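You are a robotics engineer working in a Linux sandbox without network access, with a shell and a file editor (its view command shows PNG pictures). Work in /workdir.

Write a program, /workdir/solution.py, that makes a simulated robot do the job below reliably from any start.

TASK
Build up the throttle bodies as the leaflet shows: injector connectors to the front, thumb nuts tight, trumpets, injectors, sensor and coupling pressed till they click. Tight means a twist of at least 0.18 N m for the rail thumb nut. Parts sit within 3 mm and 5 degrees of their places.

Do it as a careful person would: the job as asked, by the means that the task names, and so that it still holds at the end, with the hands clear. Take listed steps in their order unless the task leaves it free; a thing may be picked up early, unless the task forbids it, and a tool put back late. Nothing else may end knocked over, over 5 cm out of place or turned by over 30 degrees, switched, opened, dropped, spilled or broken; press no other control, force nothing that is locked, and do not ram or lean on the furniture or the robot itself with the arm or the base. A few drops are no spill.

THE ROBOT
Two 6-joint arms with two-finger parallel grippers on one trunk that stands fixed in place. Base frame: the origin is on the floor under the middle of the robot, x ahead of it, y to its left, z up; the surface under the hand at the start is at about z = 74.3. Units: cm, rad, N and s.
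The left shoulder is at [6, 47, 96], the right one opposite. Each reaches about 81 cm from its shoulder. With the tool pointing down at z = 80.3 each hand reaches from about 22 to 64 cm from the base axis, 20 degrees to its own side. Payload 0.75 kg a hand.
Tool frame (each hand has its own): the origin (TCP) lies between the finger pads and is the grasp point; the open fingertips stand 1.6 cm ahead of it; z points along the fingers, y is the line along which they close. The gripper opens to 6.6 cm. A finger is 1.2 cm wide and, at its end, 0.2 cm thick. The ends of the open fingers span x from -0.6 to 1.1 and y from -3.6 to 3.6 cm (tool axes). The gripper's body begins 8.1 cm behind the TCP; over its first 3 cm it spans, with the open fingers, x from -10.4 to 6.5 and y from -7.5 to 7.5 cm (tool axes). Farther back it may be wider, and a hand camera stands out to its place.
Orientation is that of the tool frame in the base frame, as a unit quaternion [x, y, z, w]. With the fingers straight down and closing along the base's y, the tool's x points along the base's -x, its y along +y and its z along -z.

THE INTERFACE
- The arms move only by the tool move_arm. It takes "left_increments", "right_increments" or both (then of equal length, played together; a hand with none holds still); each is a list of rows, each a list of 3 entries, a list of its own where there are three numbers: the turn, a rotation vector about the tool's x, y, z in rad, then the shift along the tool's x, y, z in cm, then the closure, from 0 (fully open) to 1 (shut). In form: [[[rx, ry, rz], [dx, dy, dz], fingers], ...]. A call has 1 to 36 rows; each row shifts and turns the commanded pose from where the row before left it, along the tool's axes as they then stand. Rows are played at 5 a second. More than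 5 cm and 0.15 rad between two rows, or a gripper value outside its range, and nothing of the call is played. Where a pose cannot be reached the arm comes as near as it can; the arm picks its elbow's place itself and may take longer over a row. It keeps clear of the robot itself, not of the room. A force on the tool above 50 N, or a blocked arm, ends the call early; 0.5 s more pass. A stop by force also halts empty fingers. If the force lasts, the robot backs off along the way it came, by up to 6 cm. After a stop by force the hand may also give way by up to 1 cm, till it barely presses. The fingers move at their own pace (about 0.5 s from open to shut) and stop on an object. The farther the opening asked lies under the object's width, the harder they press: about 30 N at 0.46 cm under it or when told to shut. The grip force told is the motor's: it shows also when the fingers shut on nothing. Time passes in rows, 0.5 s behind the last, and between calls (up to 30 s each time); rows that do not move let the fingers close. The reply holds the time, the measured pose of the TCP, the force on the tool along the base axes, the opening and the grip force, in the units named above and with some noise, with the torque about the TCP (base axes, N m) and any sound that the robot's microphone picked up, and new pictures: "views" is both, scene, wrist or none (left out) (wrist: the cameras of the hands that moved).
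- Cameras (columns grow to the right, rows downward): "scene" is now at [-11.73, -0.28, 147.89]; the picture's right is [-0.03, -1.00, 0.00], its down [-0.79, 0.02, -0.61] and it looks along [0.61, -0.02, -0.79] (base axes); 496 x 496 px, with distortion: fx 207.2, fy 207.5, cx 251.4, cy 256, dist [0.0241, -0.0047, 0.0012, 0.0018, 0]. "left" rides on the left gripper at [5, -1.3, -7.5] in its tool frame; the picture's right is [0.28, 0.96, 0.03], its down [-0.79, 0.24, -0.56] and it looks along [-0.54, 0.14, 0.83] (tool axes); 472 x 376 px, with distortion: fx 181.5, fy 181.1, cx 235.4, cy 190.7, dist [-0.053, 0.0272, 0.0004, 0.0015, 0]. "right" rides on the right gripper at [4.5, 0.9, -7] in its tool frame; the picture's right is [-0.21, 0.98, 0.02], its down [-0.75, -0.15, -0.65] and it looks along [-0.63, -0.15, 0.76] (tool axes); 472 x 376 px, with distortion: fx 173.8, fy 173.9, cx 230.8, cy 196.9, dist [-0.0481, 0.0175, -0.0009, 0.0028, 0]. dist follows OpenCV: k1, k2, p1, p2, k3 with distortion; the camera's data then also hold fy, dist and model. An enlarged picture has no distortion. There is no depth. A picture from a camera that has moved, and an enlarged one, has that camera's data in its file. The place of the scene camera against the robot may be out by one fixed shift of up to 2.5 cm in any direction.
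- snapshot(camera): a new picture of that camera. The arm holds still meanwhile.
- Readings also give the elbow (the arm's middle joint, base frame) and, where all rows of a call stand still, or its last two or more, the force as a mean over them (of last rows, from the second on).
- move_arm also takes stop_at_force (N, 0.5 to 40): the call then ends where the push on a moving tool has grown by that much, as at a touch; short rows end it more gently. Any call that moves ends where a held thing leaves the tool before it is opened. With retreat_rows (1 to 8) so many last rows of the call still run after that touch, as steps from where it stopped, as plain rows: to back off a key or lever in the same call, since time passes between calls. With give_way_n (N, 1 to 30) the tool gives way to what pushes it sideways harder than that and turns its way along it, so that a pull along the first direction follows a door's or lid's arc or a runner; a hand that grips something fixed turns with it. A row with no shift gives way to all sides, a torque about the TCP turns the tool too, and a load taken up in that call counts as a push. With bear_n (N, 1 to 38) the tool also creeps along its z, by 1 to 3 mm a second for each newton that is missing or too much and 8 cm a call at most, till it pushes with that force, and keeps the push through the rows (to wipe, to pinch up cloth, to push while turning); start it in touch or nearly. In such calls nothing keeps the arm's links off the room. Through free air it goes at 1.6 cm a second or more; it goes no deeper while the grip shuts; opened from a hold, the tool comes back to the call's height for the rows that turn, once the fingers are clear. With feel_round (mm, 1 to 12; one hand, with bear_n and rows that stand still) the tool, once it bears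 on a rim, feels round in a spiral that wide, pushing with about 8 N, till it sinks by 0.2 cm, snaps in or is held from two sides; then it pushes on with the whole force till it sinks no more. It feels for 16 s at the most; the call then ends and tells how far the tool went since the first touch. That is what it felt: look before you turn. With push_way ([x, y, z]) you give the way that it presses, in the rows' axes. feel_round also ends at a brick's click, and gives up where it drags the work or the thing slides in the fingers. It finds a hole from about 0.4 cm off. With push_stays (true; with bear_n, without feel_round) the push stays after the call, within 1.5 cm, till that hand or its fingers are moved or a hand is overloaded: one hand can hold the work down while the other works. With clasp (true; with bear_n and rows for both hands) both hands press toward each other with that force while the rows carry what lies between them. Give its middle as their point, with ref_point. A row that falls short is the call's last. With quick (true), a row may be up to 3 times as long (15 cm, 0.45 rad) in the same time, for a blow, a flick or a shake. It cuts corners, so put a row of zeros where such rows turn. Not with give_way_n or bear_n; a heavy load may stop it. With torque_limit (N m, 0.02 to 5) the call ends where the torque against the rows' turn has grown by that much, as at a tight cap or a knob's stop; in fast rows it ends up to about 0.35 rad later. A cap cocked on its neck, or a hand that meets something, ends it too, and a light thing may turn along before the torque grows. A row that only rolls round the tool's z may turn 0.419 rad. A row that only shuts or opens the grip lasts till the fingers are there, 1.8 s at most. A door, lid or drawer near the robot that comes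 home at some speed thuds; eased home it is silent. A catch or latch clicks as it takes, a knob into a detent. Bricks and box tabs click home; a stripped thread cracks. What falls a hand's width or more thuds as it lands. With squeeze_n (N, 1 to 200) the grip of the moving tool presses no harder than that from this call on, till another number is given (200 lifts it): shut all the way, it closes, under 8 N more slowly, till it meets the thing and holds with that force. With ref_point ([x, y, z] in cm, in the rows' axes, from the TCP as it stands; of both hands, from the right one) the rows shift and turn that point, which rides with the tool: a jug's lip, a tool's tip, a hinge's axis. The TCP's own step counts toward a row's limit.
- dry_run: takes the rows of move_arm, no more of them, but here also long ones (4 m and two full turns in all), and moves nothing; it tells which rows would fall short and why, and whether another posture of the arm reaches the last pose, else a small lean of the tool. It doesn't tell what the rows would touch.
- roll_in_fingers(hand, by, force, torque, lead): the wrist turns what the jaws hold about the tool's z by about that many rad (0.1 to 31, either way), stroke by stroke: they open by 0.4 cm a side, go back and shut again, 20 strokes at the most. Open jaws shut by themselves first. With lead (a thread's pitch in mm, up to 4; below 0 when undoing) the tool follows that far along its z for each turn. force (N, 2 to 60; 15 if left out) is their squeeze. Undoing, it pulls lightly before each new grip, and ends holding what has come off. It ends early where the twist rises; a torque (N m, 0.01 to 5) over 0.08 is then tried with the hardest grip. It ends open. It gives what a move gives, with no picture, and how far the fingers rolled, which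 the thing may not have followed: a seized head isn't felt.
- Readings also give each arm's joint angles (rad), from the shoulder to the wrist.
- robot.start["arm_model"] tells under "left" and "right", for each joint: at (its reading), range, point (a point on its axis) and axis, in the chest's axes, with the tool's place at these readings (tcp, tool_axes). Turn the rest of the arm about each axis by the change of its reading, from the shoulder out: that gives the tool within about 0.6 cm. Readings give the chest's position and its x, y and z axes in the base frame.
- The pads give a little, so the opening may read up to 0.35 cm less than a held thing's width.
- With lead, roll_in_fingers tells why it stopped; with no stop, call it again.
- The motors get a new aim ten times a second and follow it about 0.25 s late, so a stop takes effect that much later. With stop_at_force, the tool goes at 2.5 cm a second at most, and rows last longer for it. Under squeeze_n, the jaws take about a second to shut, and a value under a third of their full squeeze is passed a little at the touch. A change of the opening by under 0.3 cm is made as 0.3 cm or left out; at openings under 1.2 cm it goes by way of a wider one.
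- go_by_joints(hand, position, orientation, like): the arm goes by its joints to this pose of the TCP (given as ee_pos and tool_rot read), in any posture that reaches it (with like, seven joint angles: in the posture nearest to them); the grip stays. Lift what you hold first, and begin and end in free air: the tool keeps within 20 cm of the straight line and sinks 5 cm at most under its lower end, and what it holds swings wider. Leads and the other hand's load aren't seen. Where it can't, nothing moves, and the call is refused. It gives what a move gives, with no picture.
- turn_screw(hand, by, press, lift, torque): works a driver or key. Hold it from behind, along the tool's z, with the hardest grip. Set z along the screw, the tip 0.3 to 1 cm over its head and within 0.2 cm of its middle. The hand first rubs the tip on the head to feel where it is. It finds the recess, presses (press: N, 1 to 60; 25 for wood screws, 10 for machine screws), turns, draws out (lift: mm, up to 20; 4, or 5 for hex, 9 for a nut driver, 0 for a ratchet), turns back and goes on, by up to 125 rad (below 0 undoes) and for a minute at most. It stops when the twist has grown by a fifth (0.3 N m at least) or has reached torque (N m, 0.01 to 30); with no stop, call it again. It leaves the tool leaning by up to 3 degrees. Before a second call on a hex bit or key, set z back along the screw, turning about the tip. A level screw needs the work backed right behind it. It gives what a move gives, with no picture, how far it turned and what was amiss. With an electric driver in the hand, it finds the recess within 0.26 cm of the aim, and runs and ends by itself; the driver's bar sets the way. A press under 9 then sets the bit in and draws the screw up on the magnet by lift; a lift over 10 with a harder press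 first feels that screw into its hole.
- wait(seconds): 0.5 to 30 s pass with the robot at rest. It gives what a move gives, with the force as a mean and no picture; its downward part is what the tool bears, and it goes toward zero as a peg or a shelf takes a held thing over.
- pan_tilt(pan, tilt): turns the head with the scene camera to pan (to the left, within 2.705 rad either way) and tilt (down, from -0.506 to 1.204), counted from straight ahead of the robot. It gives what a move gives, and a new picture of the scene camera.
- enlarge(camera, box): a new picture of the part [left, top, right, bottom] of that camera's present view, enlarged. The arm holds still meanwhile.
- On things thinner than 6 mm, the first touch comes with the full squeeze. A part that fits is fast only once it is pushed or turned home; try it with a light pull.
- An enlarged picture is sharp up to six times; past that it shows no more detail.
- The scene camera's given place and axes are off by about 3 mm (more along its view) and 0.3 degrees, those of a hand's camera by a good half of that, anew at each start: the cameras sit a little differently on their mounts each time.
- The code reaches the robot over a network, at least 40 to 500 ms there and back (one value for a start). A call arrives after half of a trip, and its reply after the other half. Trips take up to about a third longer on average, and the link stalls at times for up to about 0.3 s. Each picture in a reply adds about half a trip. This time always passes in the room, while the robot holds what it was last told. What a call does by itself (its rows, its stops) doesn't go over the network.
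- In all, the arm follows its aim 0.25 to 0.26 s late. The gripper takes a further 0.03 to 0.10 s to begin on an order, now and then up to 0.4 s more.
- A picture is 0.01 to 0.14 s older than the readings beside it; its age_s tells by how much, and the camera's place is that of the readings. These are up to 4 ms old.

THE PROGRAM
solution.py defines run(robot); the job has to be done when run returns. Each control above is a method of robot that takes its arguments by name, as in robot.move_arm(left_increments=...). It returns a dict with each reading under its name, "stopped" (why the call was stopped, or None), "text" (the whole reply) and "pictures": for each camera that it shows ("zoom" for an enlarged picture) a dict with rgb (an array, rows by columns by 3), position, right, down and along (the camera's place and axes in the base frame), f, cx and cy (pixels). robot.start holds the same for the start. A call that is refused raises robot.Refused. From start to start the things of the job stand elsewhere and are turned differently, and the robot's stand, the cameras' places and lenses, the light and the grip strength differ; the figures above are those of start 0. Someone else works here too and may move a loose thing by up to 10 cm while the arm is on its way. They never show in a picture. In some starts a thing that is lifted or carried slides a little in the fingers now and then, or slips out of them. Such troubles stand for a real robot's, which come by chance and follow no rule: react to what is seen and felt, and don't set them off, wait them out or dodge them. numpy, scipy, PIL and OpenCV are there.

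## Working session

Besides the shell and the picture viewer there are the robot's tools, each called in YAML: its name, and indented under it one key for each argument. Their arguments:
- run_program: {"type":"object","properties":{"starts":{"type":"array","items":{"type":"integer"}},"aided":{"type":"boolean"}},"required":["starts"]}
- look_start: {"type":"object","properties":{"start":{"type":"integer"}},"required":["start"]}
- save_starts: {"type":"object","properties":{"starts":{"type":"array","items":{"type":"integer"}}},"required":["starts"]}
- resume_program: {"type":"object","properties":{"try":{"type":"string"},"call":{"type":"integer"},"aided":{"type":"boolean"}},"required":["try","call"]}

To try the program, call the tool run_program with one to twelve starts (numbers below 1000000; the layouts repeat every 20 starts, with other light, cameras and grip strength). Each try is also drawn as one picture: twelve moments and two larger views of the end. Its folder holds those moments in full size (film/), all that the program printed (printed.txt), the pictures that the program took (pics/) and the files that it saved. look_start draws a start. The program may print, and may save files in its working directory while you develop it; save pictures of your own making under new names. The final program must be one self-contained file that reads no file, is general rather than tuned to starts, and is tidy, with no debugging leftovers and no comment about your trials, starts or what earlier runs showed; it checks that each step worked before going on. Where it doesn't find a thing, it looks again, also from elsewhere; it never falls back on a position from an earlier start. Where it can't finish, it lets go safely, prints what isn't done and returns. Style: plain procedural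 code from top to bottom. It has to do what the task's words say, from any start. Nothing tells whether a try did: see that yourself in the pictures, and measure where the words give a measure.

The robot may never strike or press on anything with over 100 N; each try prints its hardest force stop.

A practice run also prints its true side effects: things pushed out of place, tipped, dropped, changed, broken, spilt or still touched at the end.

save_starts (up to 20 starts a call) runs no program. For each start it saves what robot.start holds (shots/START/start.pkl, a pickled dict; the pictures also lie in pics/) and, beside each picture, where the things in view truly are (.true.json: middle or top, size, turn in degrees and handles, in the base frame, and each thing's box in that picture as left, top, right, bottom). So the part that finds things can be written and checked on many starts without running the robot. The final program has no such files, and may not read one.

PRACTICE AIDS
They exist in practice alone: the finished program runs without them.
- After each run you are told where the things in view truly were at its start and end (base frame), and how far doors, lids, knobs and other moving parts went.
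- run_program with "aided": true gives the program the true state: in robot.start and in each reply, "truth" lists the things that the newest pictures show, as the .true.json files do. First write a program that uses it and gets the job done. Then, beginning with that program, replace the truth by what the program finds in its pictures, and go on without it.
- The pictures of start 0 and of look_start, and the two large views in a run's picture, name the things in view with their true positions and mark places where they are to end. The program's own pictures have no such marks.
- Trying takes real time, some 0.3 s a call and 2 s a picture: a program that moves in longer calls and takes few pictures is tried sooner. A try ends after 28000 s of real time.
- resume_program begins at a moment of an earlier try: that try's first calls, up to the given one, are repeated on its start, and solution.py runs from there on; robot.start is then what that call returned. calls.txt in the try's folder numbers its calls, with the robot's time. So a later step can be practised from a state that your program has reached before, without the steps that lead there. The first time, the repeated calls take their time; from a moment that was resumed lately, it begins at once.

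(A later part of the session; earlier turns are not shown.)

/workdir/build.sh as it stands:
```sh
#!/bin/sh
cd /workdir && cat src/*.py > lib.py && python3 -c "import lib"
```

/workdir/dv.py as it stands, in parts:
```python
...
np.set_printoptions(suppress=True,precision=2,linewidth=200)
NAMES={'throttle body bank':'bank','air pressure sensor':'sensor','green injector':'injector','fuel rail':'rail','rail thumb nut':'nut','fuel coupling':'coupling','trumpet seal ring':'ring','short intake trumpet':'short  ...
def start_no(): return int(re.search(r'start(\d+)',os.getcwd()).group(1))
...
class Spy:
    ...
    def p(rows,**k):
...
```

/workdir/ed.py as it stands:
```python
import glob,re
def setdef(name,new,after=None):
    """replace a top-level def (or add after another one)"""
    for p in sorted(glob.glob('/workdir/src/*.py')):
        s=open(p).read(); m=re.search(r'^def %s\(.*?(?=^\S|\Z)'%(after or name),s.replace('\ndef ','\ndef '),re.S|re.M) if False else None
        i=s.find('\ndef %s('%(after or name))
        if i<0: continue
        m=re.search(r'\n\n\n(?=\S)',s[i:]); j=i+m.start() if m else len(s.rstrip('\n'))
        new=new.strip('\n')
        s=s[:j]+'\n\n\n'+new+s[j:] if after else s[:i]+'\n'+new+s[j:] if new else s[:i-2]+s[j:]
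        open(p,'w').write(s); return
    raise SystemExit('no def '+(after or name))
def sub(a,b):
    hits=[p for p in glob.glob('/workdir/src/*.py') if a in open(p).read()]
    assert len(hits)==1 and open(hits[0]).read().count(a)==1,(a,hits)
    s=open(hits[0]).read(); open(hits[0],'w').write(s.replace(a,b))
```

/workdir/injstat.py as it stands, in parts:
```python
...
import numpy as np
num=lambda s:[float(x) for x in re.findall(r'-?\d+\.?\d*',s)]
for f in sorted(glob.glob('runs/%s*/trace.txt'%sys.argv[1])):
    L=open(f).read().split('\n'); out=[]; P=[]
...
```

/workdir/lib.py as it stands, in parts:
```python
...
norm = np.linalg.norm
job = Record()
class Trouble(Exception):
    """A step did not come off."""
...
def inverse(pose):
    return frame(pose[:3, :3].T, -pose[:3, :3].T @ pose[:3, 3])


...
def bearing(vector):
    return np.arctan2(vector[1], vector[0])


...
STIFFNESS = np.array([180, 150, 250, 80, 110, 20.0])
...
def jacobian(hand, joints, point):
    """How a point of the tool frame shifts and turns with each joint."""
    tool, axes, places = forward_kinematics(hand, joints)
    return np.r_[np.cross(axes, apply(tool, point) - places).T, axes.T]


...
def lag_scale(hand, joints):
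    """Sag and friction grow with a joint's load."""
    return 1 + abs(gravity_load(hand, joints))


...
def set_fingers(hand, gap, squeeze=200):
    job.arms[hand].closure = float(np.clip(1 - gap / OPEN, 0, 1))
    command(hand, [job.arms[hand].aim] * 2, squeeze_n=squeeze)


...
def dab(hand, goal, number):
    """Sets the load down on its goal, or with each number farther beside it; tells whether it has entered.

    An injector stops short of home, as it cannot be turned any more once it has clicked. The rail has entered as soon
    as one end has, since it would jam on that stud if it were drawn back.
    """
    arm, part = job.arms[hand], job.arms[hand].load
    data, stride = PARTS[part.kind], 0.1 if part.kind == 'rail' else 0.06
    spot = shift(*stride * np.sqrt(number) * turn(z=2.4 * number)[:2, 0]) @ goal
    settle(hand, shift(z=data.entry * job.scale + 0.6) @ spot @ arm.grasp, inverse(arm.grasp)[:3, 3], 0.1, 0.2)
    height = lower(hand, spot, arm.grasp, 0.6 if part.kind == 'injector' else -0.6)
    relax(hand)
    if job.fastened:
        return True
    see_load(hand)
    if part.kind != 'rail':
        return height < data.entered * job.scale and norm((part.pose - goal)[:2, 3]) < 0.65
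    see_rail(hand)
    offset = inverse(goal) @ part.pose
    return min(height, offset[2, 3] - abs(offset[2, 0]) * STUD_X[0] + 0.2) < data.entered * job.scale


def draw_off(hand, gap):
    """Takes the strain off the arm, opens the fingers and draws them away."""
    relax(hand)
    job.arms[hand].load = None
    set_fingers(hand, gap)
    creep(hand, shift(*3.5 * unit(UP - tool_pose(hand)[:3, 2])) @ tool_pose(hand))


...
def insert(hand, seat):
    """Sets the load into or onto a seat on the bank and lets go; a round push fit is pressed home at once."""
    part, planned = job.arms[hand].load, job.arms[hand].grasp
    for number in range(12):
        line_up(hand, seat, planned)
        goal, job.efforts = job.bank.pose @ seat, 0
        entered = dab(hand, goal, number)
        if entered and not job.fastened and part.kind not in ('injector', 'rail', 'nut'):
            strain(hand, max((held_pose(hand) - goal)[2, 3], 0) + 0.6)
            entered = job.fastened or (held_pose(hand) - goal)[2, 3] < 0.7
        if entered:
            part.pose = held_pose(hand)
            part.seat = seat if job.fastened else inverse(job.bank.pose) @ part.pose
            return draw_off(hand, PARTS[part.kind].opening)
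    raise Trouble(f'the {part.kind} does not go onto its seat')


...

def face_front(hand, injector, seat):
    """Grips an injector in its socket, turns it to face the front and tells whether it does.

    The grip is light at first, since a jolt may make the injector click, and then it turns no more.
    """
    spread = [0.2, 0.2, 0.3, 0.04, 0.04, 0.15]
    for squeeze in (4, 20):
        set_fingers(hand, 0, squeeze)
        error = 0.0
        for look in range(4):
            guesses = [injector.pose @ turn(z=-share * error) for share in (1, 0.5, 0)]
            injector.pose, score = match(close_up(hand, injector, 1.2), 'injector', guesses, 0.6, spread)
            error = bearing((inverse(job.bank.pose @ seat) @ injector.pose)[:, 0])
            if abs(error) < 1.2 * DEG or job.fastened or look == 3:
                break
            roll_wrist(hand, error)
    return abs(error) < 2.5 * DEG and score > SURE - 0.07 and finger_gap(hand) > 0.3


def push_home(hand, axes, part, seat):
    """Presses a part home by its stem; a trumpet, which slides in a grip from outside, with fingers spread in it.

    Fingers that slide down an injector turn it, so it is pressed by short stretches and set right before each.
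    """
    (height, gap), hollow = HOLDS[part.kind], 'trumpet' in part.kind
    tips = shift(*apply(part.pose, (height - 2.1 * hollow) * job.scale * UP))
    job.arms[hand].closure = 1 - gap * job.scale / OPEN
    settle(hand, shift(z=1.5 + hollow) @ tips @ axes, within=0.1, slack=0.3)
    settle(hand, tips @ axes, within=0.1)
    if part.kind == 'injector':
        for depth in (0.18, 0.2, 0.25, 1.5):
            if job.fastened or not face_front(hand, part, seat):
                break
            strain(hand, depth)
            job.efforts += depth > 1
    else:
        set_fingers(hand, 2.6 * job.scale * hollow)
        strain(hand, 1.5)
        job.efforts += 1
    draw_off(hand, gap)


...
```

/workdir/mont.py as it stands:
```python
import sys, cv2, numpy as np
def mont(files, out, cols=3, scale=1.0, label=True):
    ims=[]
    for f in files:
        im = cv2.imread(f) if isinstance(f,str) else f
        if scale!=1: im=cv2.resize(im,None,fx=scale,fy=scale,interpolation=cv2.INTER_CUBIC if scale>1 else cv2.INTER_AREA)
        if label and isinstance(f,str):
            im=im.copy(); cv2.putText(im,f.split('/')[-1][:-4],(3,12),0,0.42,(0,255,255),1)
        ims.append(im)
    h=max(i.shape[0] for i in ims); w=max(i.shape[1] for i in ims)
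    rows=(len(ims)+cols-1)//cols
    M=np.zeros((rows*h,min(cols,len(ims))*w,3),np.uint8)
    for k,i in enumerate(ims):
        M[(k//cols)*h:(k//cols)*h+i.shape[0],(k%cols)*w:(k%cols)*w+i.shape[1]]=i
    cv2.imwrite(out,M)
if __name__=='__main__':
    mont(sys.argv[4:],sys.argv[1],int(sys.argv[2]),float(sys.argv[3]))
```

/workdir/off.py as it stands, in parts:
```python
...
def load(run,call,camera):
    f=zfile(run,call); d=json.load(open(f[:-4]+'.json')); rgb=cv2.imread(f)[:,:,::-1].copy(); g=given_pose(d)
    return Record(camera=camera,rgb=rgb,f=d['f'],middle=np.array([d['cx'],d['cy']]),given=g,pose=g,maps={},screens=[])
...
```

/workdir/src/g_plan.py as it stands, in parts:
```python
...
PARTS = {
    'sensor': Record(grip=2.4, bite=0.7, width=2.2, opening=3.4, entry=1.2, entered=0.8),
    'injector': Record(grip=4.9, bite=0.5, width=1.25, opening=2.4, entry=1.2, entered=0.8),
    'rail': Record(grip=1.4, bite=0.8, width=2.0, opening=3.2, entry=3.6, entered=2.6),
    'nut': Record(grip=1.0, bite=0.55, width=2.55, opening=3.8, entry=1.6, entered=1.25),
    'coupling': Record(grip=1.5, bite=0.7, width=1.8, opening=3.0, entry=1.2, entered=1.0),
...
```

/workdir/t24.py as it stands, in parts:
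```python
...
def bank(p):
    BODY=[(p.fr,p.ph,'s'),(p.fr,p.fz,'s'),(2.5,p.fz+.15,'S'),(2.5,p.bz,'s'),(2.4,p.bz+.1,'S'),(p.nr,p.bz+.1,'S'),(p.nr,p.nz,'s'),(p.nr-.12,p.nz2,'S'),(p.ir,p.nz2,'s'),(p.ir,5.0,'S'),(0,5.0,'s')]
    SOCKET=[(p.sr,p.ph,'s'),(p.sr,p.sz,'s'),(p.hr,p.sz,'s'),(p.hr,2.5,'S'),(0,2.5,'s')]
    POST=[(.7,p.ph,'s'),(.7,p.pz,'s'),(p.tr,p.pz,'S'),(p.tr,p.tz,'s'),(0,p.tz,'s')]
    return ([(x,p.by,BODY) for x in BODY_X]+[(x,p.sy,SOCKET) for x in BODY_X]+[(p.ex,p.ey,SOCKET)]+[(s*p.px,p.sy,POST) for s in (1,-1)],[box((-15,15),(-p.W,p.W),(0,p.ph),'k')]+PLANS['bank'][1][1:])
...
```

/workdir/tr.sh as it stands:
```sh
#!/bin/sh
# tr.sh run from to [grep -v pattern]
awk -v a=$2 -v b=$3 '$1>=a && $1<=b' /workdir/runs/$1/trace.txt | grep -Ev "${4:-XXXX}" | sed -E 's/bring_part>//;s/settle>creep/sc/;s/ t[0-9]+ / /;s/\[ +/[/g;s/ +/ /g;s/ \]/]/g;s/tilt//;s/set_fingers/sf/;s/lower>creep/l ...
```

```bash
cd /workdir; ./tr.sh 079_start405 296 425 'see_bank|grip>sc|park' | cut -c1-125 | head -70
```

```text
299 SEE bank_in s bank [0.39 0.19 0. -0.04 -0.01 -0.22] q 0.69
300 pick>grip>travel l - p[-32.61 24.13 10.42] [-0. 2.1] yaw-116.2 F[3 -1 4] gap4.52 g0.0 T0.03 
301 SEE see_loose l injector [-0.35 0.35 -0.09 0.61 -0.02 -2.31] q 0.72
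302 grip>sc l - p[-33. 23.88 7.42] [-0.2 -0.2] yaw-118.8 F[-2 0 2] gap2.42 g0.0 T-0.02 
303 grip>sc l - p[-33.18 24.05 5.88] [-0.8 -0.2] yaw-118.8 F[-4 2 2] gap2.42 g0.1 T0.02 
304 grip>sc l - p[-33.11 24.28 4.76] [-0.7 -0.] yaw-119.0 F[1 -1 3] gap2.42 g0.0 T0.0 
305 grip>sc l - p[-33.19 24.03 4.42] [-0.8 -0.7] yaw-118.8 F[-3 0 1] gap2.42 g0.1 T-0.04 
306 pick>grip>sf l - p[-33.1 24.05 4.6] [-0.6 -0.8] yaw-118.6 F[-6 2 3] gap0.74 g33.5 T-0.06 
307 pick>creep l injector p[-33.18 24.43 3.2] [0.4 -0.9] yaw1.7 F[8 -3 -4] gap0.74 g33.1 T-0.03 
308 SEE see_load l injector [-0.01 0.02 0.09 0.46 -0.15 1.07] q 0.71
309 insert>line_up>travel l injector p[0.2 -3.32 5.6] [-0.9 -0.6] yaw0.1 F[1 -2 2] gap0.7 g33.3 T0.0 
311 SEE see_load l injector [-0.03 -0.06 -0.07 -0.47 0.84 1.57] q 0.7
312 dab>sc l injector p[-0.18 -3.38 3.77] [-0.4 0.1] yaw0.3 F[0 4 2] gap0.7 g32.8 T0.04 
313 dab>sc l injector p[-0.13 -3.4 3.79] [-0.5 -0.2] yaw-0.1 F[1 -3 -3] gap0.7 g33.3 T0.01 
314 dab>sc l injector p[0.05 -3.32 3.9] [-0.8 -0.4] yaw-0.1 F[2 -5 -2] gap0.7 g33.3 T-0.02 
315 dab>lo l injector p[0.13 -3.25 3.68] [-1.1 -0.3] yaw-0.1 F[-2 4 2] gap0.7 g33.1 T0.0 
316 dab>lo l injector p[0.02 -3.18 3.18] [-0.5 -0.5] yaw-0.3 F[-4 10 1] gap0.7 g33.1 T0.03 
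317 dab>lo l injector p[0.01 -3.18 2.71] [-0.4 -0.2] yaw-0.0 F[-6 14 0] gap0.7 g33.0 T0.0 
318 insert>dab>relax l injector p[0.1 -3.17 2.93] [-0.5 -0.2] yaw0.0 F[-4 11 -3] gap0.7 g32.9 T0.02 
319 SEE see_load l injector [-0.04 0.05 0.18 -0.15 -0.44 -2.13] q 0.72
320 insert>draw_off>relax l injector p[0.28 -3.12 3.53] [-0.8 -0.7] yaw-2.1 F[-4 10 -2] gap0.74 g32.9 T-0.03 
321 insert>draw_off>sf l - p[0.31 -3.07 7.56] [0.7 0.3] yaw-122.6 F[-3 7 -1] gap2.42 g0.0 T-0.01 
322 insert>draw_off>creep l - p[0.13 -3.14 10.49] [1.1 0.7] yaw-122.6 F[4 -10 -1] gap2.42 g0.1 T-0.02 
326 inspect>hover>travel r - p[0.23 -3.42 11.08] [-0.6 1.] yaw-25.2 F[1 3 4] gap5.54 g0.1 T-0.01 
328 SEE inspect r injector [0.11 -0.19 -1.6 -1.53 -3.99 -12.17] q 0.26
328 SITS injector [0.38 -2.98 2.33] [-2.7 -4.2] -14.4
328 PRINT Trying again: the injector is not on its seat
330 recover>relax r - p[0.56 -3.53 11.09] [-1. 0.9] yaw-25.2 F[-2 -4 -2] gap5.54 g0.0 T0.0 
331 recover>sf r - p[0.57 -3.53 11.09] [-1. 0.9] yaw-25.2 F[-2 -4 -2] gap5.54 g0.1 T0.0 
332 recover>glide r - p[0.57 -3.59 16.26] [-1.2 1.] yaw-24.8 F[0 0 -4] gap5.54 g0.0 T-0.03 
338 SEE bank_in s bank [0.44 0.1 0. -0.04 -0.01 -0.36] q 0.69
340 pick>grip>travel l - p[-28.34 24.23 10.38] [5.7 6.5] yaw-132.2 F[2 0 3] gap4.52 g0.0 T-0.04 
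341 SEE see_loose l injector [-0.25 0.29 -0.1 0.42 -0.1 -1.55] q 0.75
342 grip>sc l - p[-28.56 23.94 7.28] [4.9 5.] yaw-134.0 F[-3 2 2] gap2.42 g0.1 T0.0 
343 grip>sc l - p[-28.59 23.89 5.73] [4.5 4.6] yaw-134.1 F[-9 4 1] gap2.42 g0.2 T-0.04 
344 grip>sc l - p[-28.55 24.3 5.7] [5.3 5.4] yaw-134.3 F[-8 2 1] gap2.42 g0.0 T-0.01 
345 grip>sc l - p[-28.46 24.66 4.93] [5.3 6.3] yaw-133.8 F[-5 2 1] gap2.42 g0.0 T0.0 
346 grip>sc l - p[-28.54 24.51 4.68] [4.9 5.8] yaw-133.8 F[-4 2 1] gap2.42 g0.1 T0.0 
347 grip>sc l - p[-28.4 24.26 4.66] [5. 5.4] yaw-133.8 F[-4 3 2] gap2.42 g0.0 T0.01 
348 pick>grip>sf l - p[-28.41 24.27 4.67] [4.5 5.5] yaw-133.7 F[-2 1 2] gap0.7 g33.2 T0.0 
349 pick>creep l injector p[-28.46 24.46 3.23] [-0.2 -1.] yaw1.1 F[7 -3 -4] gap0.7 g33.0 T-0.02 
350 SEE see_load l injector [-0.13 -0.03 0.02 0.33 0.86 0.4] q 0.77
351 insert>line_up>travel l injector p[0.04 -3.21 5.63] [-0.9 -0.4] yaw-0.3 F[2 -2 2] gap0.7 g32.6 T-0.01 
353 SEE see_load l injector [0.07 0.01 0.03 -0.06 -0.67 0.19] q 0.79
354 dab>sc l injector p[-0.06 -3.14 4.08] [-1.5 -0.8] yaw0.2 F[2 -2 3] gap0.7 g33.9 T0.0 
355 dab>sc l injector p[-0.11 -3.31 3.81] [-1.2 -0.6] yaw-0.0 F[-2 6 1] gap0.7 g33.2 T-0.01 
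356 dab>sc l injector p[-0.19 -3.36 3.67] [-0.9 -0.5] yaw-0.0 F[-5 10 0] gap0.7 g33.3 T-0.03 
357 dab>sc l injector p[-0.1 -3.38 3.95] [-1.2 -0.4] yaw0.1 F[3 -7 -3] gap0.7 g33.3 T-0.01 
358 dab>sc l injector p[-0.01 -3.31 4.01] [-1.3 -0.5] yaw-0.2 F[4 -9 -3] gap0.7 g32.5 T0.03 
359 dab>lo l injector p[0.26 -3.31 3.91] [-2. -0.6] yaw-0.3 F[2 -4 2] gap0.7 g32.3 T0.03 
360 dab>lo l injector p[0.11 -3.18 3.88] [-1.7 -0.9] yaw-0.1 F[-1 1 2] gap0.7 g32.6 T-0.05 
361 dab>lo l injector p[-0.01 -3.25 3.47] [-1.4 -0.9] yaw0.3 F[-1 2 2] gap0.7 g32.9 T-0.01 
362 dab>lo l injector p[-0.04 -3.23 3.24] [-1.5 -0.5] yaw-0.1 F[-1 0 4] gap0.7 g32.8 T-0.01 
363 dab>lo l injector p[0.06 -3.15 3.11] [-1.6 -0.4] yaw-0.1 F[1 -1 5] gap0.7 g33.0 T-0.01 
364 dab>lo l injector p[-0.06 -3.21 2.56] [-1. -0.4] yaw0.1 F[-2 4 2] gap0.7 g32.6 T0.01 
365 insert>dab>relax l injector p[-0.14 -3.32 2.58] [-1. -0.3] yaw0.3 F[-2 3 -4] gap0.7 g32.9 T-0.01 
366 SEE see_load l injector [0.06 -0.05 0.08 -3.15 -2.56 -1.98] q 0.79
367 insert>draw_off>relax l injector p[0.02 -3.15 2.78] [-3.8 -2.6] yaw-1.8 F[2 -6 -2] gap0.7 g32.9 T-0.02 
368 insert>draw_off>sf l - p[-0.19 -3.29 6.78] [5.9 5.7] yaw-134.9 F[4 -8 -1] gap2.42 g0.0 T0.02 
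369 insert>draw_off>creep l - p[-0.47 -3.4 10.25] [6.7 6.1] yaw-134.6 F[3 -8 -3] gap2.42 g0.1 T-0.02 
373 inspect>hover>travel r - p[0.15 -3.3 11.35] [-1. 1.1] yaw-25.8 F[1 3 3] gap5.54 g0.0 T-0.01 
375 SEE inspect r injector [0.2 -0. -1.4 4.87 2.8 -14.27] q 0.84
375 SITS injector [-0.08 -3.21 2.45] [0.4 0.6] -15.9
376 push_home>sc r - p[0.26 -3.39 8.16] [-0.5 0.4] yaw-25.1 F[0 0 3] gap2.34 g0.1 T-0.01 
377 push_home>sc r - p[-0.03 -3.2 8.21] [-1.7 0.1] yaw-25.4 F[3 7 -2] gap2.34 g0.2 T0.05 
378 push_home>sc r - p[-0. -3.19 6.76] [-0.9 0.2] yaw-25.4 F[-2 -3 2] gap2.34 g0.0 T0.01 
379 push_home>face_front>sf r - p[0.04 -3.25 6.61] [-0.6 0.3] yaw-25.2 F[-2 -3 1] gap0.82 g4.2 T-0.01 
380 SEE face_front r injector [0. 0.08 -0.23 -0.9 -0.73 0.29] q 0.78
381 push_home>face_front>roll_wrist r - p[-0.03 -3.16 6.6] [-0.8 0.6] yaw-9.8 F[-1 -2 1] gap0.82 g4.5 T0.0 
382 SEE face_front r injector [0. -0.04 0.16 0.12 0.55 -0.14] q 0.79
```

```bash
cd /workdir; ./tr.sh 079_start374 419 466 'see_bank|grip>sc|park|stops so far' | cut -c1-125 | head -50; cat > tmp/l.py <<'E'
import pickle,sys
sys.path.insert(0,'/workdir')
from dv import *
L=pickle.load(open('runs/%s/log.pkl'%sys.argv[1],'rb'))
for k in sys.argv[4].split(','):
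    print(k,L['states'][k][0],(L['states'][k][1]['arms']['left'].lags*1000).round(1))
for n,h,fn,aim,q,F in L['q']:
    if int(sys.argv[2])<=n<=int(sys.argv[3]) and h=='left':
        J=jacobian(h,q,np.zeros(3)); tau=J[:3].T@F[:3]/100+J[3:].T@F[3:]
        print(n,fn[-1][:8].ljust(8),((aim-q)/lag_scale(h,q)*1000).round(1)[:5],(-tau/STIFFNESS/lag_scale(h,q)*1000).round(1)[:5],(q[:3]*1000).round())
E
python3 tmp/l.py 079_start405 300 323 1,2
```

```text
419 SEE see_load l injector [-0.06 0.19 -0.3 -0. 0.21 0.07] q 0.72
420 dab>sc l injector p[-7.58 -3.39 4.02] [-1.7 -1.] yaw89.4 F[0 4 1] gap0.76 g32.8 T0.04 
421 dab>sc l injector p[-7.26 -3.39 4.07] [-2.4 -1.] yaw89.3 F[4 -10 -2] gap0.76 g33.5 T0.05 
422 dab>sc l injector p[-7.33 -3.49 4.03] [-2.3 -0.8] yaw89.3 F[0 -1 -4] gap0.76 g33.6 T-0.08 
423 dab>sc l injector p[-7.39 -3.55 4.04] [-2.1 -0.6] yaw89.2 F[1 -4 -4] gap0.76 g32.8 T0.04 
424 dab>sc l injector p[-7.31 -3.38 4.06] [-2.4 -0.9] yaw89.1 F[3 -10 -4] gap0.76 g32.5 T0.05 
425 dab>lo l injector p[-7.35 -3.26 3.96] [-2.3 -1.2] yaw88.9 F[-4 9 0] gap0.76 g33.3 T-0.06 
426 dab>lo l injector p[-7.45 -3.34 3.61] [-2.1 -0.8] yaw89.4 F[-3 9 1] gap0.76 g33.2 T-0.07 
427 dab>lo l injector p[-7.38 -3.28 3.28] [-2. -1.1] yaw89.3 F[0 -1 2] gap0.76 g33.1 T0.04 
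428 dab>lo l injector p[-7.31 -3.33 3.12] [-2.2 -0.9] yaw89.4 F[-4 12 3] gap0.76 g33.1 T-0.11 
429 dab>lo l injector p[-7.3 -3.33 3.12] [-2.2 -0.9] yaw89.4 F[-2 5 6] gap0.76 g33.0 T0.05 
430 dab>lo l injector p[-7.27 -3.31 3.11] [-2.4 -0.6] yaw89.4 F[-3 7 10] gap0.76 g33.3 T0.12 
431 insert>dab>relax l injector p[-7.29 -3.36 3.11] [-2.3 -0.5] yaw89.5 F[0 1 0] gap0.76 g32.9 T-0.08 
432 SEE see_load l injector [0.03 -0.19 0.32 0.47 0.57 0.25] q 0.75
433 insert>draw_off>relax l injector p[-7.13 -3.37 3.44] [-1.9 0.1] yaw89.7 F[-1 4 0] gap0.76 g33.0 T-0.1 
434 insert>draw_off>sf l - p[-7.52 -3.24 7.89] [-22.8 14.8] yaw-30.5 F[-1 4 -2] gap2.46 g0.1 T-0.02 
435 insert>draw_off>creep l - p[-6.91 -3.57 11.42] [-20.4 15.7] yaw-29.7 F[3 -10 -2] gap2.46 g0.0 T-0.04 
436 inspect>hover>travel l - p[-7.53 -3.58 11.78] [2.3 1.5] yaw166.3 F[0 -2 3] gap5.45 g0.2 T0.03 
438 SEE inspect l injector [-0.61 0.2 -2.35 -2.63 2.85 -26.1] q 0.36
438 SITS injector [-7.39 -3.85 1.57] [-3.3 3.9] 63.5
438 PRINT Trying again: the injector is not on its seat
439 recover>relax l - p[-7.54 -3.82 11.71] [2. 1.2] yaw166.6 F[0 0 -1] gap5.45 g0.1 T0.0 
440 recover>sf l - p[-7.5 -3.79 11.71] [2.1 1.3] yaw166.6 F[1 -3 -1] gap5.45 g0.0 T0.0 
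441 recover>glide l - p[-7.68 -3.91 16.04] [2.1 1.1] yaw166.5 F[0 0 -5] gap5.45 g0.0 T0.0 
448 SEE bank_in s bank [1.35 0.78 0.01 -0. 0.01 -0.59] q 0.66
451 SEE bank_in s bank [-0.01 -0.04 0.02 0.01 0.02 0.07] q 0.65
452 survey>travel l - p[-14.8 11.46 23.46] [4. 4.3] yaw-132.0 F[1 -2 4] gap6.6 g0.0 T0.01 
455 survey>travel r - p[6.85 12.09 22.95] [-3.8 3.8] yaw-43.3 F[2 2 2] gap6.6 g0.1 T-0.02 
459 survey>travel l - p[-22.34 -6.06 23.34] [-1.6 -0.1] yaw-178.1 F[0 0 3] gap6.6 g0.1 T0.0 
461 SEE identify injector [26. -5.8 77.2] up 1.0 q 0.62
462 SEE identify injector [25.8 -14.7 76.4] up 1.0 q 0.59
463 SEE identify injector [16.6 -2. 73.9] up 0.0 q 0.7
465 PRINT Trying again: no hand gets hold of the injector
1 294 [[-2.5 -6.5 -1.8 -5.2 -3.9  0.9]
 [ 2.7 -2.3  1.2  1.7  1.7  4.4]]
2 395 [[-2.5 -6.5 -1.8 -5.2 -5.6  0.9]
 [ 2.7 -1.5  1.3  1.7  1.7  4.4]]
300 travel   [  7.4   0.2  -2.6 -10.6   3.1] [0.1 1.5 1.6 1.6 4.1] [-356.  723. 1107.]
302 creep    [ 8.2 -0.3 -2.5 -4.7  3. ] [ 1.5  0.5 -0.1  0.3 -4.5] [-347.  779. 1107.]
303 creep    [ 8.1 -0.3 -2.6 -6.7  1. ] [ 0.2  0.1 -1.   0.6 -9.2] [-347.  808. 1107.]
304 creep    [ 7.7 -0.3 -1.7 -8.6  3.6] [1.4 1.3 1.  1.5 0.6] [-347.  830. 1103.]
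305 creep    [ 6.4 -0.5 -2.6 -7.7  6.7] [ 1.9  0.2 -0.5  1.2 -4.6] [-346.  835. 1107.]
306 set_fing [ 6.3 -0.5 -1.2 -4.2  0.5] [ 1.7  0.6 -0.8 -0.  -8.5] [-346.  835. 1101.]
307 creep    [ 4.3 -6.3  1.7 -5.3 -3.9] [-1.  -0.8  1.3 -0.1 15.7] [-344.  791. 1088.]
309 travel   [  1.6  -2.    3.3  -6.8 -10.2] [0.3 1.  1.  0.8 2.4] [-1146.   819.   956.]
312 creep    [ 1.  -2.3  2.2 -3.6 -9.9] [-5.6  0.2 -0.7 -3.3 -7.5] [-1158.   845.   961.]
313 creep    [ 3.  -6.2  0.9 -4.2 -8.6] [-0.  -1.  -0.1  0.7  4.7] [-1161.   842.   967.]
314 creep    [  5.   -6.2   1.8  -4.9 -12.3] [ 0.3 -0.6  0.5 -0.   6.6] [-1161.   842.   963.]
315 creep    [ 4.6 -1.9  1.4 -1.5 -7.8] [ 0.4  0.1 -0.9  0.2 -9.2] [-1159.   845.   965.]
316 creep    [ 6.2 -2.5  2.6 -6.7 -8.4] [ -1.2  -0.6  -2.5  -0.3 -17.7] [-1161.   857.   959.]
317 creep    [ 5.8 -2.9  3.3 -8.1 -8.2] [ -0.4  -1.2  -3.5  -1.6 -23.2] [-1159.   867.   956.]
318 relax    [ 0.1 -4.1  1.5 -0.4 -6.9] [ -2.6  -2.   -3.5  -1.6 -18.4] [-1159.   867.   948.]
320 relax    [  0.4  -4.1   2.9  -1.6 -10.3] [ -1.2  -1.4  -2.8  -0.9 -16.1] [-1159.   867.   934.]
321 set_fing [  0.3  -4.1   3.9  -3.5 -11.3] [ -0.   -1.1  -2.1   0.1 -12. ] [-1159.   867.   930.]
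322 creep    [  1.9  -7.7   6.1  -6.4 -19.1] [ 1.6  0.1  1.9  1.1 16.7] [-1160.   820.   920.]
```

```bash
cd /workdir; cat > dabstat.py <<'E'
import glob,re,sys,pickle
sys.path.insert(0,'/workdir')
from dv import *
num=lambda s:[float(x) for x in re.findall(r'-?\d+\.?\d*',s)]
Z={'sensor':2.4,'injector':2.4,'nut':8.8,'coupling':8.8,'trumpet':7.0}
R={}
for f in sorted(glob.glob('runs/%s*/trace.txt'%sys.argv[1])):
    sc=pickle.load(open(f[:-9]+'log.pkl','rb'))['states']['-2'][1]['scale']
    L=[l for l in open(f).read().split('\n') if 'EVENT' not in l]
    for i,l in enumerate(L):
        if 'insert>dab>relax' in l:
            k=[k for k in Z if k+' p[' in l]
            if not k or 'SEE see_load' not in L[i+1]: continue
            k=k[0]; a=num(L[i-1][L[i-1].index('p['):]); b=num(l[l.index('p['):]); c=num(L[i+1][L[i+1].index('['):])
            nx=L[i+2]; d=num(nx[nx.index('p['):])[2]-Z[k]*sc if 'draw_off>relax' in nx else np.nan
            R.setdefault(k,[]).append((a[2]-Z[k]*sc,b[2]-Z[k]*sc,b[2]-Z[k]*sc+c[2],d,a[8],int(f[14:17]),int(l.split()[0])))
for k,v in R.items():
    v=np.array(v); print(k,len(v),'relax',np.percentile(v[:,1]-v[:,0],(0,50,90,100)),'see',np.percentile(v[:,2]-v[:,1],(0,10,50,90,100)),'relax2',np.nanpercentile(v[:,3]-v[:,2],(0,50,90,100)) if k in('injector','nut') else '')
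    print(' felt',np.sort(v[:,0])[::-1][:24]); print(' seen',np.sort(v[:,2])[::-1][:24])
    if k=='injector': print(v[np.argsort(-v[:,2])][:14])
E
python3 dabstat.py '07[89]'
```

```text
injector 103 relax [-0.19  0.    0.18  0.39] see [-0.37 -0.07  0.01  0.09  0.32] relax2 [-0.04  0.01  0.08  0.47]
 felt [1.46 1.33 1.23 1.2  1.07 1.06 1.05 1.02 0.97 0.96 0.96 0.94 0.94 0.92 0.89 0.88 0.88 0.87 0.85 0.76 0.62 0.59 0.59 0.59]
 seen [1.55 1.31 1.25 1.23 1.23 1.2  1.16 1.16 1.15 1.14 1.08 1.07 1.   0.99 0.97 0.97 0.9  0.87 0.86 0.86 0.84 0.82 0.78 0.74]
[[  1.46   1.85   1.55    nan   5.   404.   259.  ]
 [  1.33   1.24   1.31    nan   2.   376.   237.  ]
 [  0.96   1.23   1.25    nan   4.   376.   250.  ]
 [  1.06   1.14   1.23    nan   8.   405.   253.  ]
 [  1.2    1.22   1.23    nan   9.   380.   342.  ]
 [  1.23   1.23   1.2     nan   8.   371.   429.  ]
 [  0.97   1.08   1.16    nan   8.   380.   370.  ]
 [  1.02   1.25   1.16    nan   7.   376.   266.  ]
 [  1.05   1.19   1.15    nan   6.   380.   353.  ]
 [  1.07   1.13   1.14    nan   8.   404.   366.  ]
 [  0.76   0.76   1.08   1.09  10.   374.   431.  ]
 [  0.92   0.92   1.07    nan   8.   401.   287.  ]
 [  0.96   0.96   1.      nan   8.   373.   406.  ]
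 [  0.85   1.     0.99    nan  10.   379.   327.  ]]
nut 65 relax [-0.04  0.01  0.04  0.22] see [-0.1  -0.03  0.01  0.08  0.15] relax2 [-0.01  0.    0.03  0.11]
 felt [1.77 1.75 1.74 1.73 1.72 1.71 1.71 1.7  1.68 1.68 1.66 1.65 1.65 1.65 1.62 1.62 1.61 1.57 1.46 1.41 1.31 0.96 0.83 0.82]
 seen [1.79 1.76 1.75 1.74 1.73 1.72 1.72 1.72 1.7  1.7  1.68 1.68 1.66 1.66 1.65 1.65 1.65 1.61 1.55 1.47 1.47 1.11 0.93 0.87]
coupling 24 relax [-0.03  0.01  0.07  0.12] see [-0.09 -0.03  0.02  0.07  0.28] relax2 
 felt [1.03 1.   0.83 0.81 0.81 0.81 0.77 0.76 0.75 0.74 0.73 0.71 0.71 0.69 0.68 0.65 0.63 0.63 0.63 0.62 0.58 0.52 0.46 0.46]
 seen [1.14 1.13 0.87 0.87 0.84 0.83 0.81 0.8  0.79 0.79 0.78 0.75 0.71 0.7  0.69 0.67 0.67 0.66 0.66 0.66 0.6  0.59 0.48 0.45]
trumpet 61 relax [-0.19  0.01  0.08  0.35] see [-0.18 -0.01  0.03  0.15  0.48] relax2 
 felt [1.   0.96 0.83 0.67 0.36 0.33 0.29 0.25 0.24 0.23 0.23 0.22 0.21 0.21 0.2  0.2  0.19 0.19 0.18 0.18 0.18 0.17 0.17 0.16]
 seen [1.01 1.   0.96 0.6  0.5  0.48 0.4  0.38 0.37 0.37 0.34 0.31 0.3  0.3  0.29 0.29 0.28 0.26 0.25 0.24 0.23 0.21 0.21 0.21]
sensor 37 relax [-0.02  0.01  0.03  0.07] see [-0.03 -0.01  0.03  0.07  0.12] relax2 
 felt [1.26 1.26 1.25 1.24 1.24 1.23 1.22 1.17 1.16 1.15 1.14 1.14 1.1  1.07 1.04 1.   0.98 0.97 0.97 0.96 0.96 0.31 0.31 0.18]
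 seen [1.27 1.27 1.26 1.26 1.26 1.24 1.23 1.23 1.22 1.16 1.14 1.14 1.11 1.1  1.09 1.06 1.04 1.03 1.03 0.97 0.97 0.36 0.36 0.26]
```

```bash
cd /workdir; cat > tmp/e.py <<'E'
import sys; sys.path.insert(0,'/workdir')
from ed import *
sub('''    if part.kind != 'rail':
        return height < data.entered * job.scale and norm((part.pose - goal)[:2, 3]) < 0.65
''','''    if part.kind != 'rail':
        offset = (part.pose - goal)[:3, 3]
        return max(height, offset[2]) < data.entered * job.scale and norm(offset[:2]) < 0.65
''')
sub('''            return draw_off(hand, PARTS[part.kind].opening)
    raise Trouble(f'the {part.kind} does not go''','''            set_fingers(hand, PARTS[part.kind].opening)
            return draw_off(hand, PARTS[part.kind].opening)
    raise Trouble(f'the {part.kind} does not go''')
sub('''            error = bearing((inverse(job.bank.pose @ seat) @ injector.pose)[:, 0])
''','''            injector.seat = inverse(job.bank.pose) @ injector.pose
            error = bearing(injector.seat[:, 0])
''')
sub('def face_front(hand, injector, seat):','def face_front(hand, injector):')
sub('not face_front(hand, part, seat):','not face_front(hand, part):')
sub('def push_home(hand, axes, part, seat):','def push_home(hand, axes, part):')
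sub('push_home(hand, axes, part, seat)','push_home(hand, axes, part)')
E
python3 tmp/e.py; ./build.sh; sed -n 45,400p src/g_plan.py
```

```text
def deck_room(hand, points):
    """How far points keep from the robot's deck."""
    x, _, z = (points - shoulder(hand)).T
    return np.maximum(x - 13.5, z + 12).min()


def clearance(hand, pose, gap, tree, load=None):
    """How much room the hand has to spare: to the things, the table and the robot's deck."""
    fingers, body = apply(pose, finger_shape(round(gap, 1)).cloud[::5]), apply(pose, hand_shape(gap).cloud)
    if load is not None:
        fingers = np.vstack([fingers, apply(pose, load)])
    return min(distance(tree, fingers), distance(tree, body, 3.3) - 0.8, body[:, 2].min() - job.table - 0.6,
               deck_room(hand, np.vstack([fingers, body])) - 0.8)


def raised(hand, pose, height):
    """The pose so much higher, and drawn in if the arm would not reach that."""
    wrist = apply(pose, (0, 0, -HAND_LENGTH)) + height * UP - shoulder(hand)
    excess = norm(wrist[:2]) - np.sqrt(max((STRETCH + 0.4) ** 2 - wrist[2] ** 2, 0))
    return shift(*-max(excess, 0) * unit(wrist[:2]), height) @ pose


def travel(hand, pose):
    """Takes the hand and its load to a pose: up, over whatever lies between, and down."""
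    arm, start = job.arms[hand], tool_pose(hand)
    tree, gap = surroundings(arm.load), max(finger_gap(hand), OPEN * (1 - arm.closure))
    load = apply(inverse(arm.grasp), shape_of(arm.load.kind).cloud[::8]) if arm.load else None
    for top in pose[2, 3] + np.arange(2, 24, 2):
        rise, fall = ([joints_for(hand, raised(hand, end, height))
                       for height in np.linspace(0, max(top - end[2, 3], 0), int(max(top - end[2, 3], 0) / 2.5 + 1.9))]
                      for end in (start, pose))
        across = np.linspace(rise[-1], fall[-1], int(max(abs(fall[-1] - rise[-1]) * (24, 24, 16, 10, 10, 9))) + 2)
        if all(clearance(hand, true_pose(hand, joints, job.errors[hand]), gap, tree, load) > 2.3 for joints in across):
            break
    follow(hand, np.clip(rise[1:] + list(across) + fall[::-1], LOWEST - 0.1, HIGHEST + 0.02), pace=4.5)
    if arm.load:
        arm.load.pose = held_pose(hand)


def park(hand):
    if norm(step_of(inverse(rest_pose(hand)) @ tool_pose(hand))[:3]) > 4:
        travel(hand, rest_pose(hand))


def grasps(part, data, most_lean):
    """Ways to hold a part, as tool poses in its frame."""
    up = part.pose[2, :3]
    if data is PARTS['rail']:
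        turns = [shift(x=x * job.scale) @ turn(z=way) for x, way in product((-2.2, 2.2), (0, np.pi)) if up[2] > 0.7]
    elif abs(up[2]) < 0.7:
        turns = [turn(z=bearing(up) + roll * DEG) @ turn(y=np.pi / 2) @ turn(z=way)
                 for way, roll in product((0, np.pi), range(-45, 46, 15) if data is BELLY else [0])]
    else:
        turns = [turn(x=np.pi * (up[2] < 0)) @ turn(z=way * DEG) for way in range(0, 360, 15)]
    foot = apply(part.pose, shape_of(part.kind).cloud)[:, 2].min()
    tips = FINGERTIP + np.array(list(product((-0.5, 0.5), (-data.opening / 2, data.opening / 2), [0])))
    for axes, lean in product(turns, range(-16, most_lean + 1, 8)):
        grasp = shift(z=data.grip * job.scale) @ axes @ pointing(0, lean * DEG) @ shift(*(data.bite * UP - FINGERTIP))
        yield shift(*up * max(0, foot + 0.15 - apply(part.pose @ grasp, tips)[:, 2].min())) @ grasp


def posture_cost(hand, pose, gap, tree, known):
    """How awkward a tool pose is; infinite where the arm cannot take it."""
    key = hand, gap, (pose.round(2) + 0.0).tobytes()
    if key not in known:
        known[key] = np.inf
        if pose[2, 2] < -0.45 and reachable(hand, pose) and reachable(hand, shift(z=3) @ pose):
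            room = clearance(hand, pose, gap, tree)
            if room > 0.25:
                span = norm(apply(pose, (0, 0, -HAND_LENGTH)) - shoulder(hand))
                known[key] = (0.6 / min(room, 1.5) ** 2 + max(0, span - 55.5) ** 2 / 5 + 5.5 * (1 + pose[2, 2])
                              + (joints_for(hand, pose)[5] / 5) ** 2 + 0.15 * (pose[2, 0] > 0.05) + 8 * abs(pose[2, 1]))
    return known[key]


def grip_data(part, far):
    """Where a part is to be gripped.

    To be righted or fetched from afar, the rail may be taken by its nipple and a lying trumpet aslant round its belly,
    and a ring is only hooked. A trumpet that stands on its bell is taken by its tube. An injector in its socket is
    taken high by its stem, since fingers that shut on its shoulder may make it click.
    """
    if 'trumpet' in part.kind and part.pose[2, 2] < (0.7 if far else -0.7):
        return TUBE if part.pose[2, 2] < -0.7 else BELLY
    if part.kind == 'injector' and part.seat is not None:
        return STEM
    return {**PARTS, 'rail': NIPPLE, 'ring': HOOK}[part.kind] if far else PARTS[part.kind]


def plan(part, goals, hands=HANDS, far=False):
    """The cheapest hand and grasp that take a part to one of these (pose, cost) goals; the cost may be infinite.

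    After several mishaps chance has a say, so that the same grasp is not tried over and over.
    """
    data, tree, known = grip_data(part, far), surroundings(part), {}
    best, opening, chance = Record(cost=np.inf), max(data.opening, data.width), np.clip(job.mishaps - 2, 0, 4)
    options = [(posture_cost(hand, part.pose @ grasp, opening, tree, known) + chance * np.random.rand(), hand, grasp)
               for hand, grasp in product(hands, grasps(part, data, 16 if data is PARTS['ring'] else 56))]
    for (cost, hand, grasp), (goal, extra) in product(sorted(options, key=lambda option: option[0]), goals):
        if cost + extra + 0.3 < best.cost:
            total = cost + extra + posture_cost(hand, goal @ grasp, opening - 0.4, tree, known)
            if total < best.cost:
                best = Record(part=part, data=data, hand=hand, grasp=grasp, goal=goal, cost=total)
    return best


def best_goal(hand, goals):
    """The goal that a hand's load is most easily taken to, or None. It is a little more lenient than a plan."""
    arm, tree = job.arms[hand], surroundings(job.arms[hand].load)
    costs = [extra + min(posture_cost(hand, shift(z=rise) @ goal @ arm.grasp, finger_gap(hand) + wider, tree, {})
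                         for rise, wider in ((0.3, 0), (-0.2, 0.9))) for goal, extra in goals]
    return goals[np.argmin(costs)][0] if min(costs, default=np.inf) < np.inf else None


def fitting_hands(part, goals):
    """The hands that could take a part to one of some goals, if it lay ready for them."""
    data, tree = PARTS[part.kind], surroundings(part)
    poses = [goal @ grasp for (goal, _), grasp in product(goals, grasps(part, data, 48))]
    return [hand for hand in HANDS if any(posture_cost(hand, pose, data.opening, tree, {}) < np.inf for pose in poses)]


def seat_goals(kind, seat):
    """The poses in which a part may be set on its seat. An injector that faces wrongly has to be set again.

    A peg, which cannot be stood on the table to be gripped anew, goes in a little aslant if need be.
    """
    spins = range(0, 360, 180 if kind == 'rail' else 30)
    slants = [(0, 0)] + list(7 * DEG * circle(1, 1)) * (kind in PEGS)
    return [(job.bank.pose @ seat @ turn(*slant) @ turn(z=spin * DEG),
             6 * (kind == 'injector' and spin != 0) + 12 * any(slant)) for slant, spin in product(slants, spins)]


def free_goals(part, shunned=(), hands=HANDS):
    """Free places on the table near a part and some hands: upright if that can be, else lying ready to be righted."""
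    rests = [pose for pose in resting_poses(part.kind, job.table) if pose[2, 2] < 0.9 or part.kind not in PEGS]
    rests = [max(rests, key=lambda pose: pose[2, 2]), min(rests, key=lambda pose: abs(pose[2, 2]))]
    tree, place, goals = surroundings(part), centre_of(part)[:2], []
    data = NIPPLE if part.kind == 'rail' else PARTS[part.kind]
    ground, lane = cKDTree(tree.data[::3, :2]), cKDTree(np.vstack([swept_by([job.bank.pose]), *shunned]))
    inverted = part.pose[2, 2] < -0.7
    for rest in rests[:1] if part.pose[2, 2] > 0.7 or part.kind in PEGS else rests[1:] if inverted else rests:
        lying, some = rest[2, 2] < 0.9, []
        if lying and abs(part.pose[2, 2]) < 0.7:
            rest = rest @ turn(z=bearing(rest[2]) - bearing(part.pose[2]))
        ways = sorted(grasps(Record(kind=part.kind, pose=rest), data, 48), key=lambda way: way[2, 2]) if lying else []
        righting = ways[:2] + ways[-2:] if inverted else ways[:2]
        for x, y, spin in product(range(27, 60, 4), range(-58, 59, 4), range(0, 360, 30)):
            pose, hand = shift(x, y) @ turn(z=spin * DEG) @ rest, nearest_hand((x, y), hands)
            outline, span = apply(pose, shape_of(part.kind).cloud[::60])[:, :2], norm(shoulder(hand)[:2] - (x, y))
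            handy = 28 < span < 63 and abs(y - job.middle) < TABLE_SIDE
            if handy and distance(ground, outline, 4) > 3.5 and distance(lane, outline, 6) > 5:
                cost = norm(place - (x, y)) / 30 + ((span - 43) / 20) ** 2
                cost += max(56, span, norm(shoulder(holder() or nearest_hand(place))[:2] - (x, y))) - 56
                cost += sum(4 + min(15, posture_cost(hand, pose @ way, data.opening, tree, {})) for way in righting)
                some.append((pose, cost))
        goals += sorted(some, key=lambda goal: goal[1])[:72]
    rolls = range(0, 360, 30) if inverted else [0]
    return [(pose @ turn(z=roll * DEG), cost) for pose, cost in goals for roll in rolls]


def tow_goals(part):
    """The places a hand's breadth nearer to a shoulder to which a part has a free way over the table."""
    tree, cloud, goals = surroundings(part), apply(part.pose, shape_of(part.kind).cloud[::20]), []
    line = (shoulder(nearest_hand(centre_of(part))) - centre_of(part))[:2]
    for way, length in product(circle(12, 3), (7, 12)):
        step = np.r_[length * way, 0]
        gain = norm(line) - norm(line - step[:2])
        if gain > 3 and all(distance(tree, cloud + k / 5 * step) > 0.4 * k for k in range(1, 6)):
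            goals.append((shift(*step) @ part.pose, 3 - gain / 4))
    return goals
```

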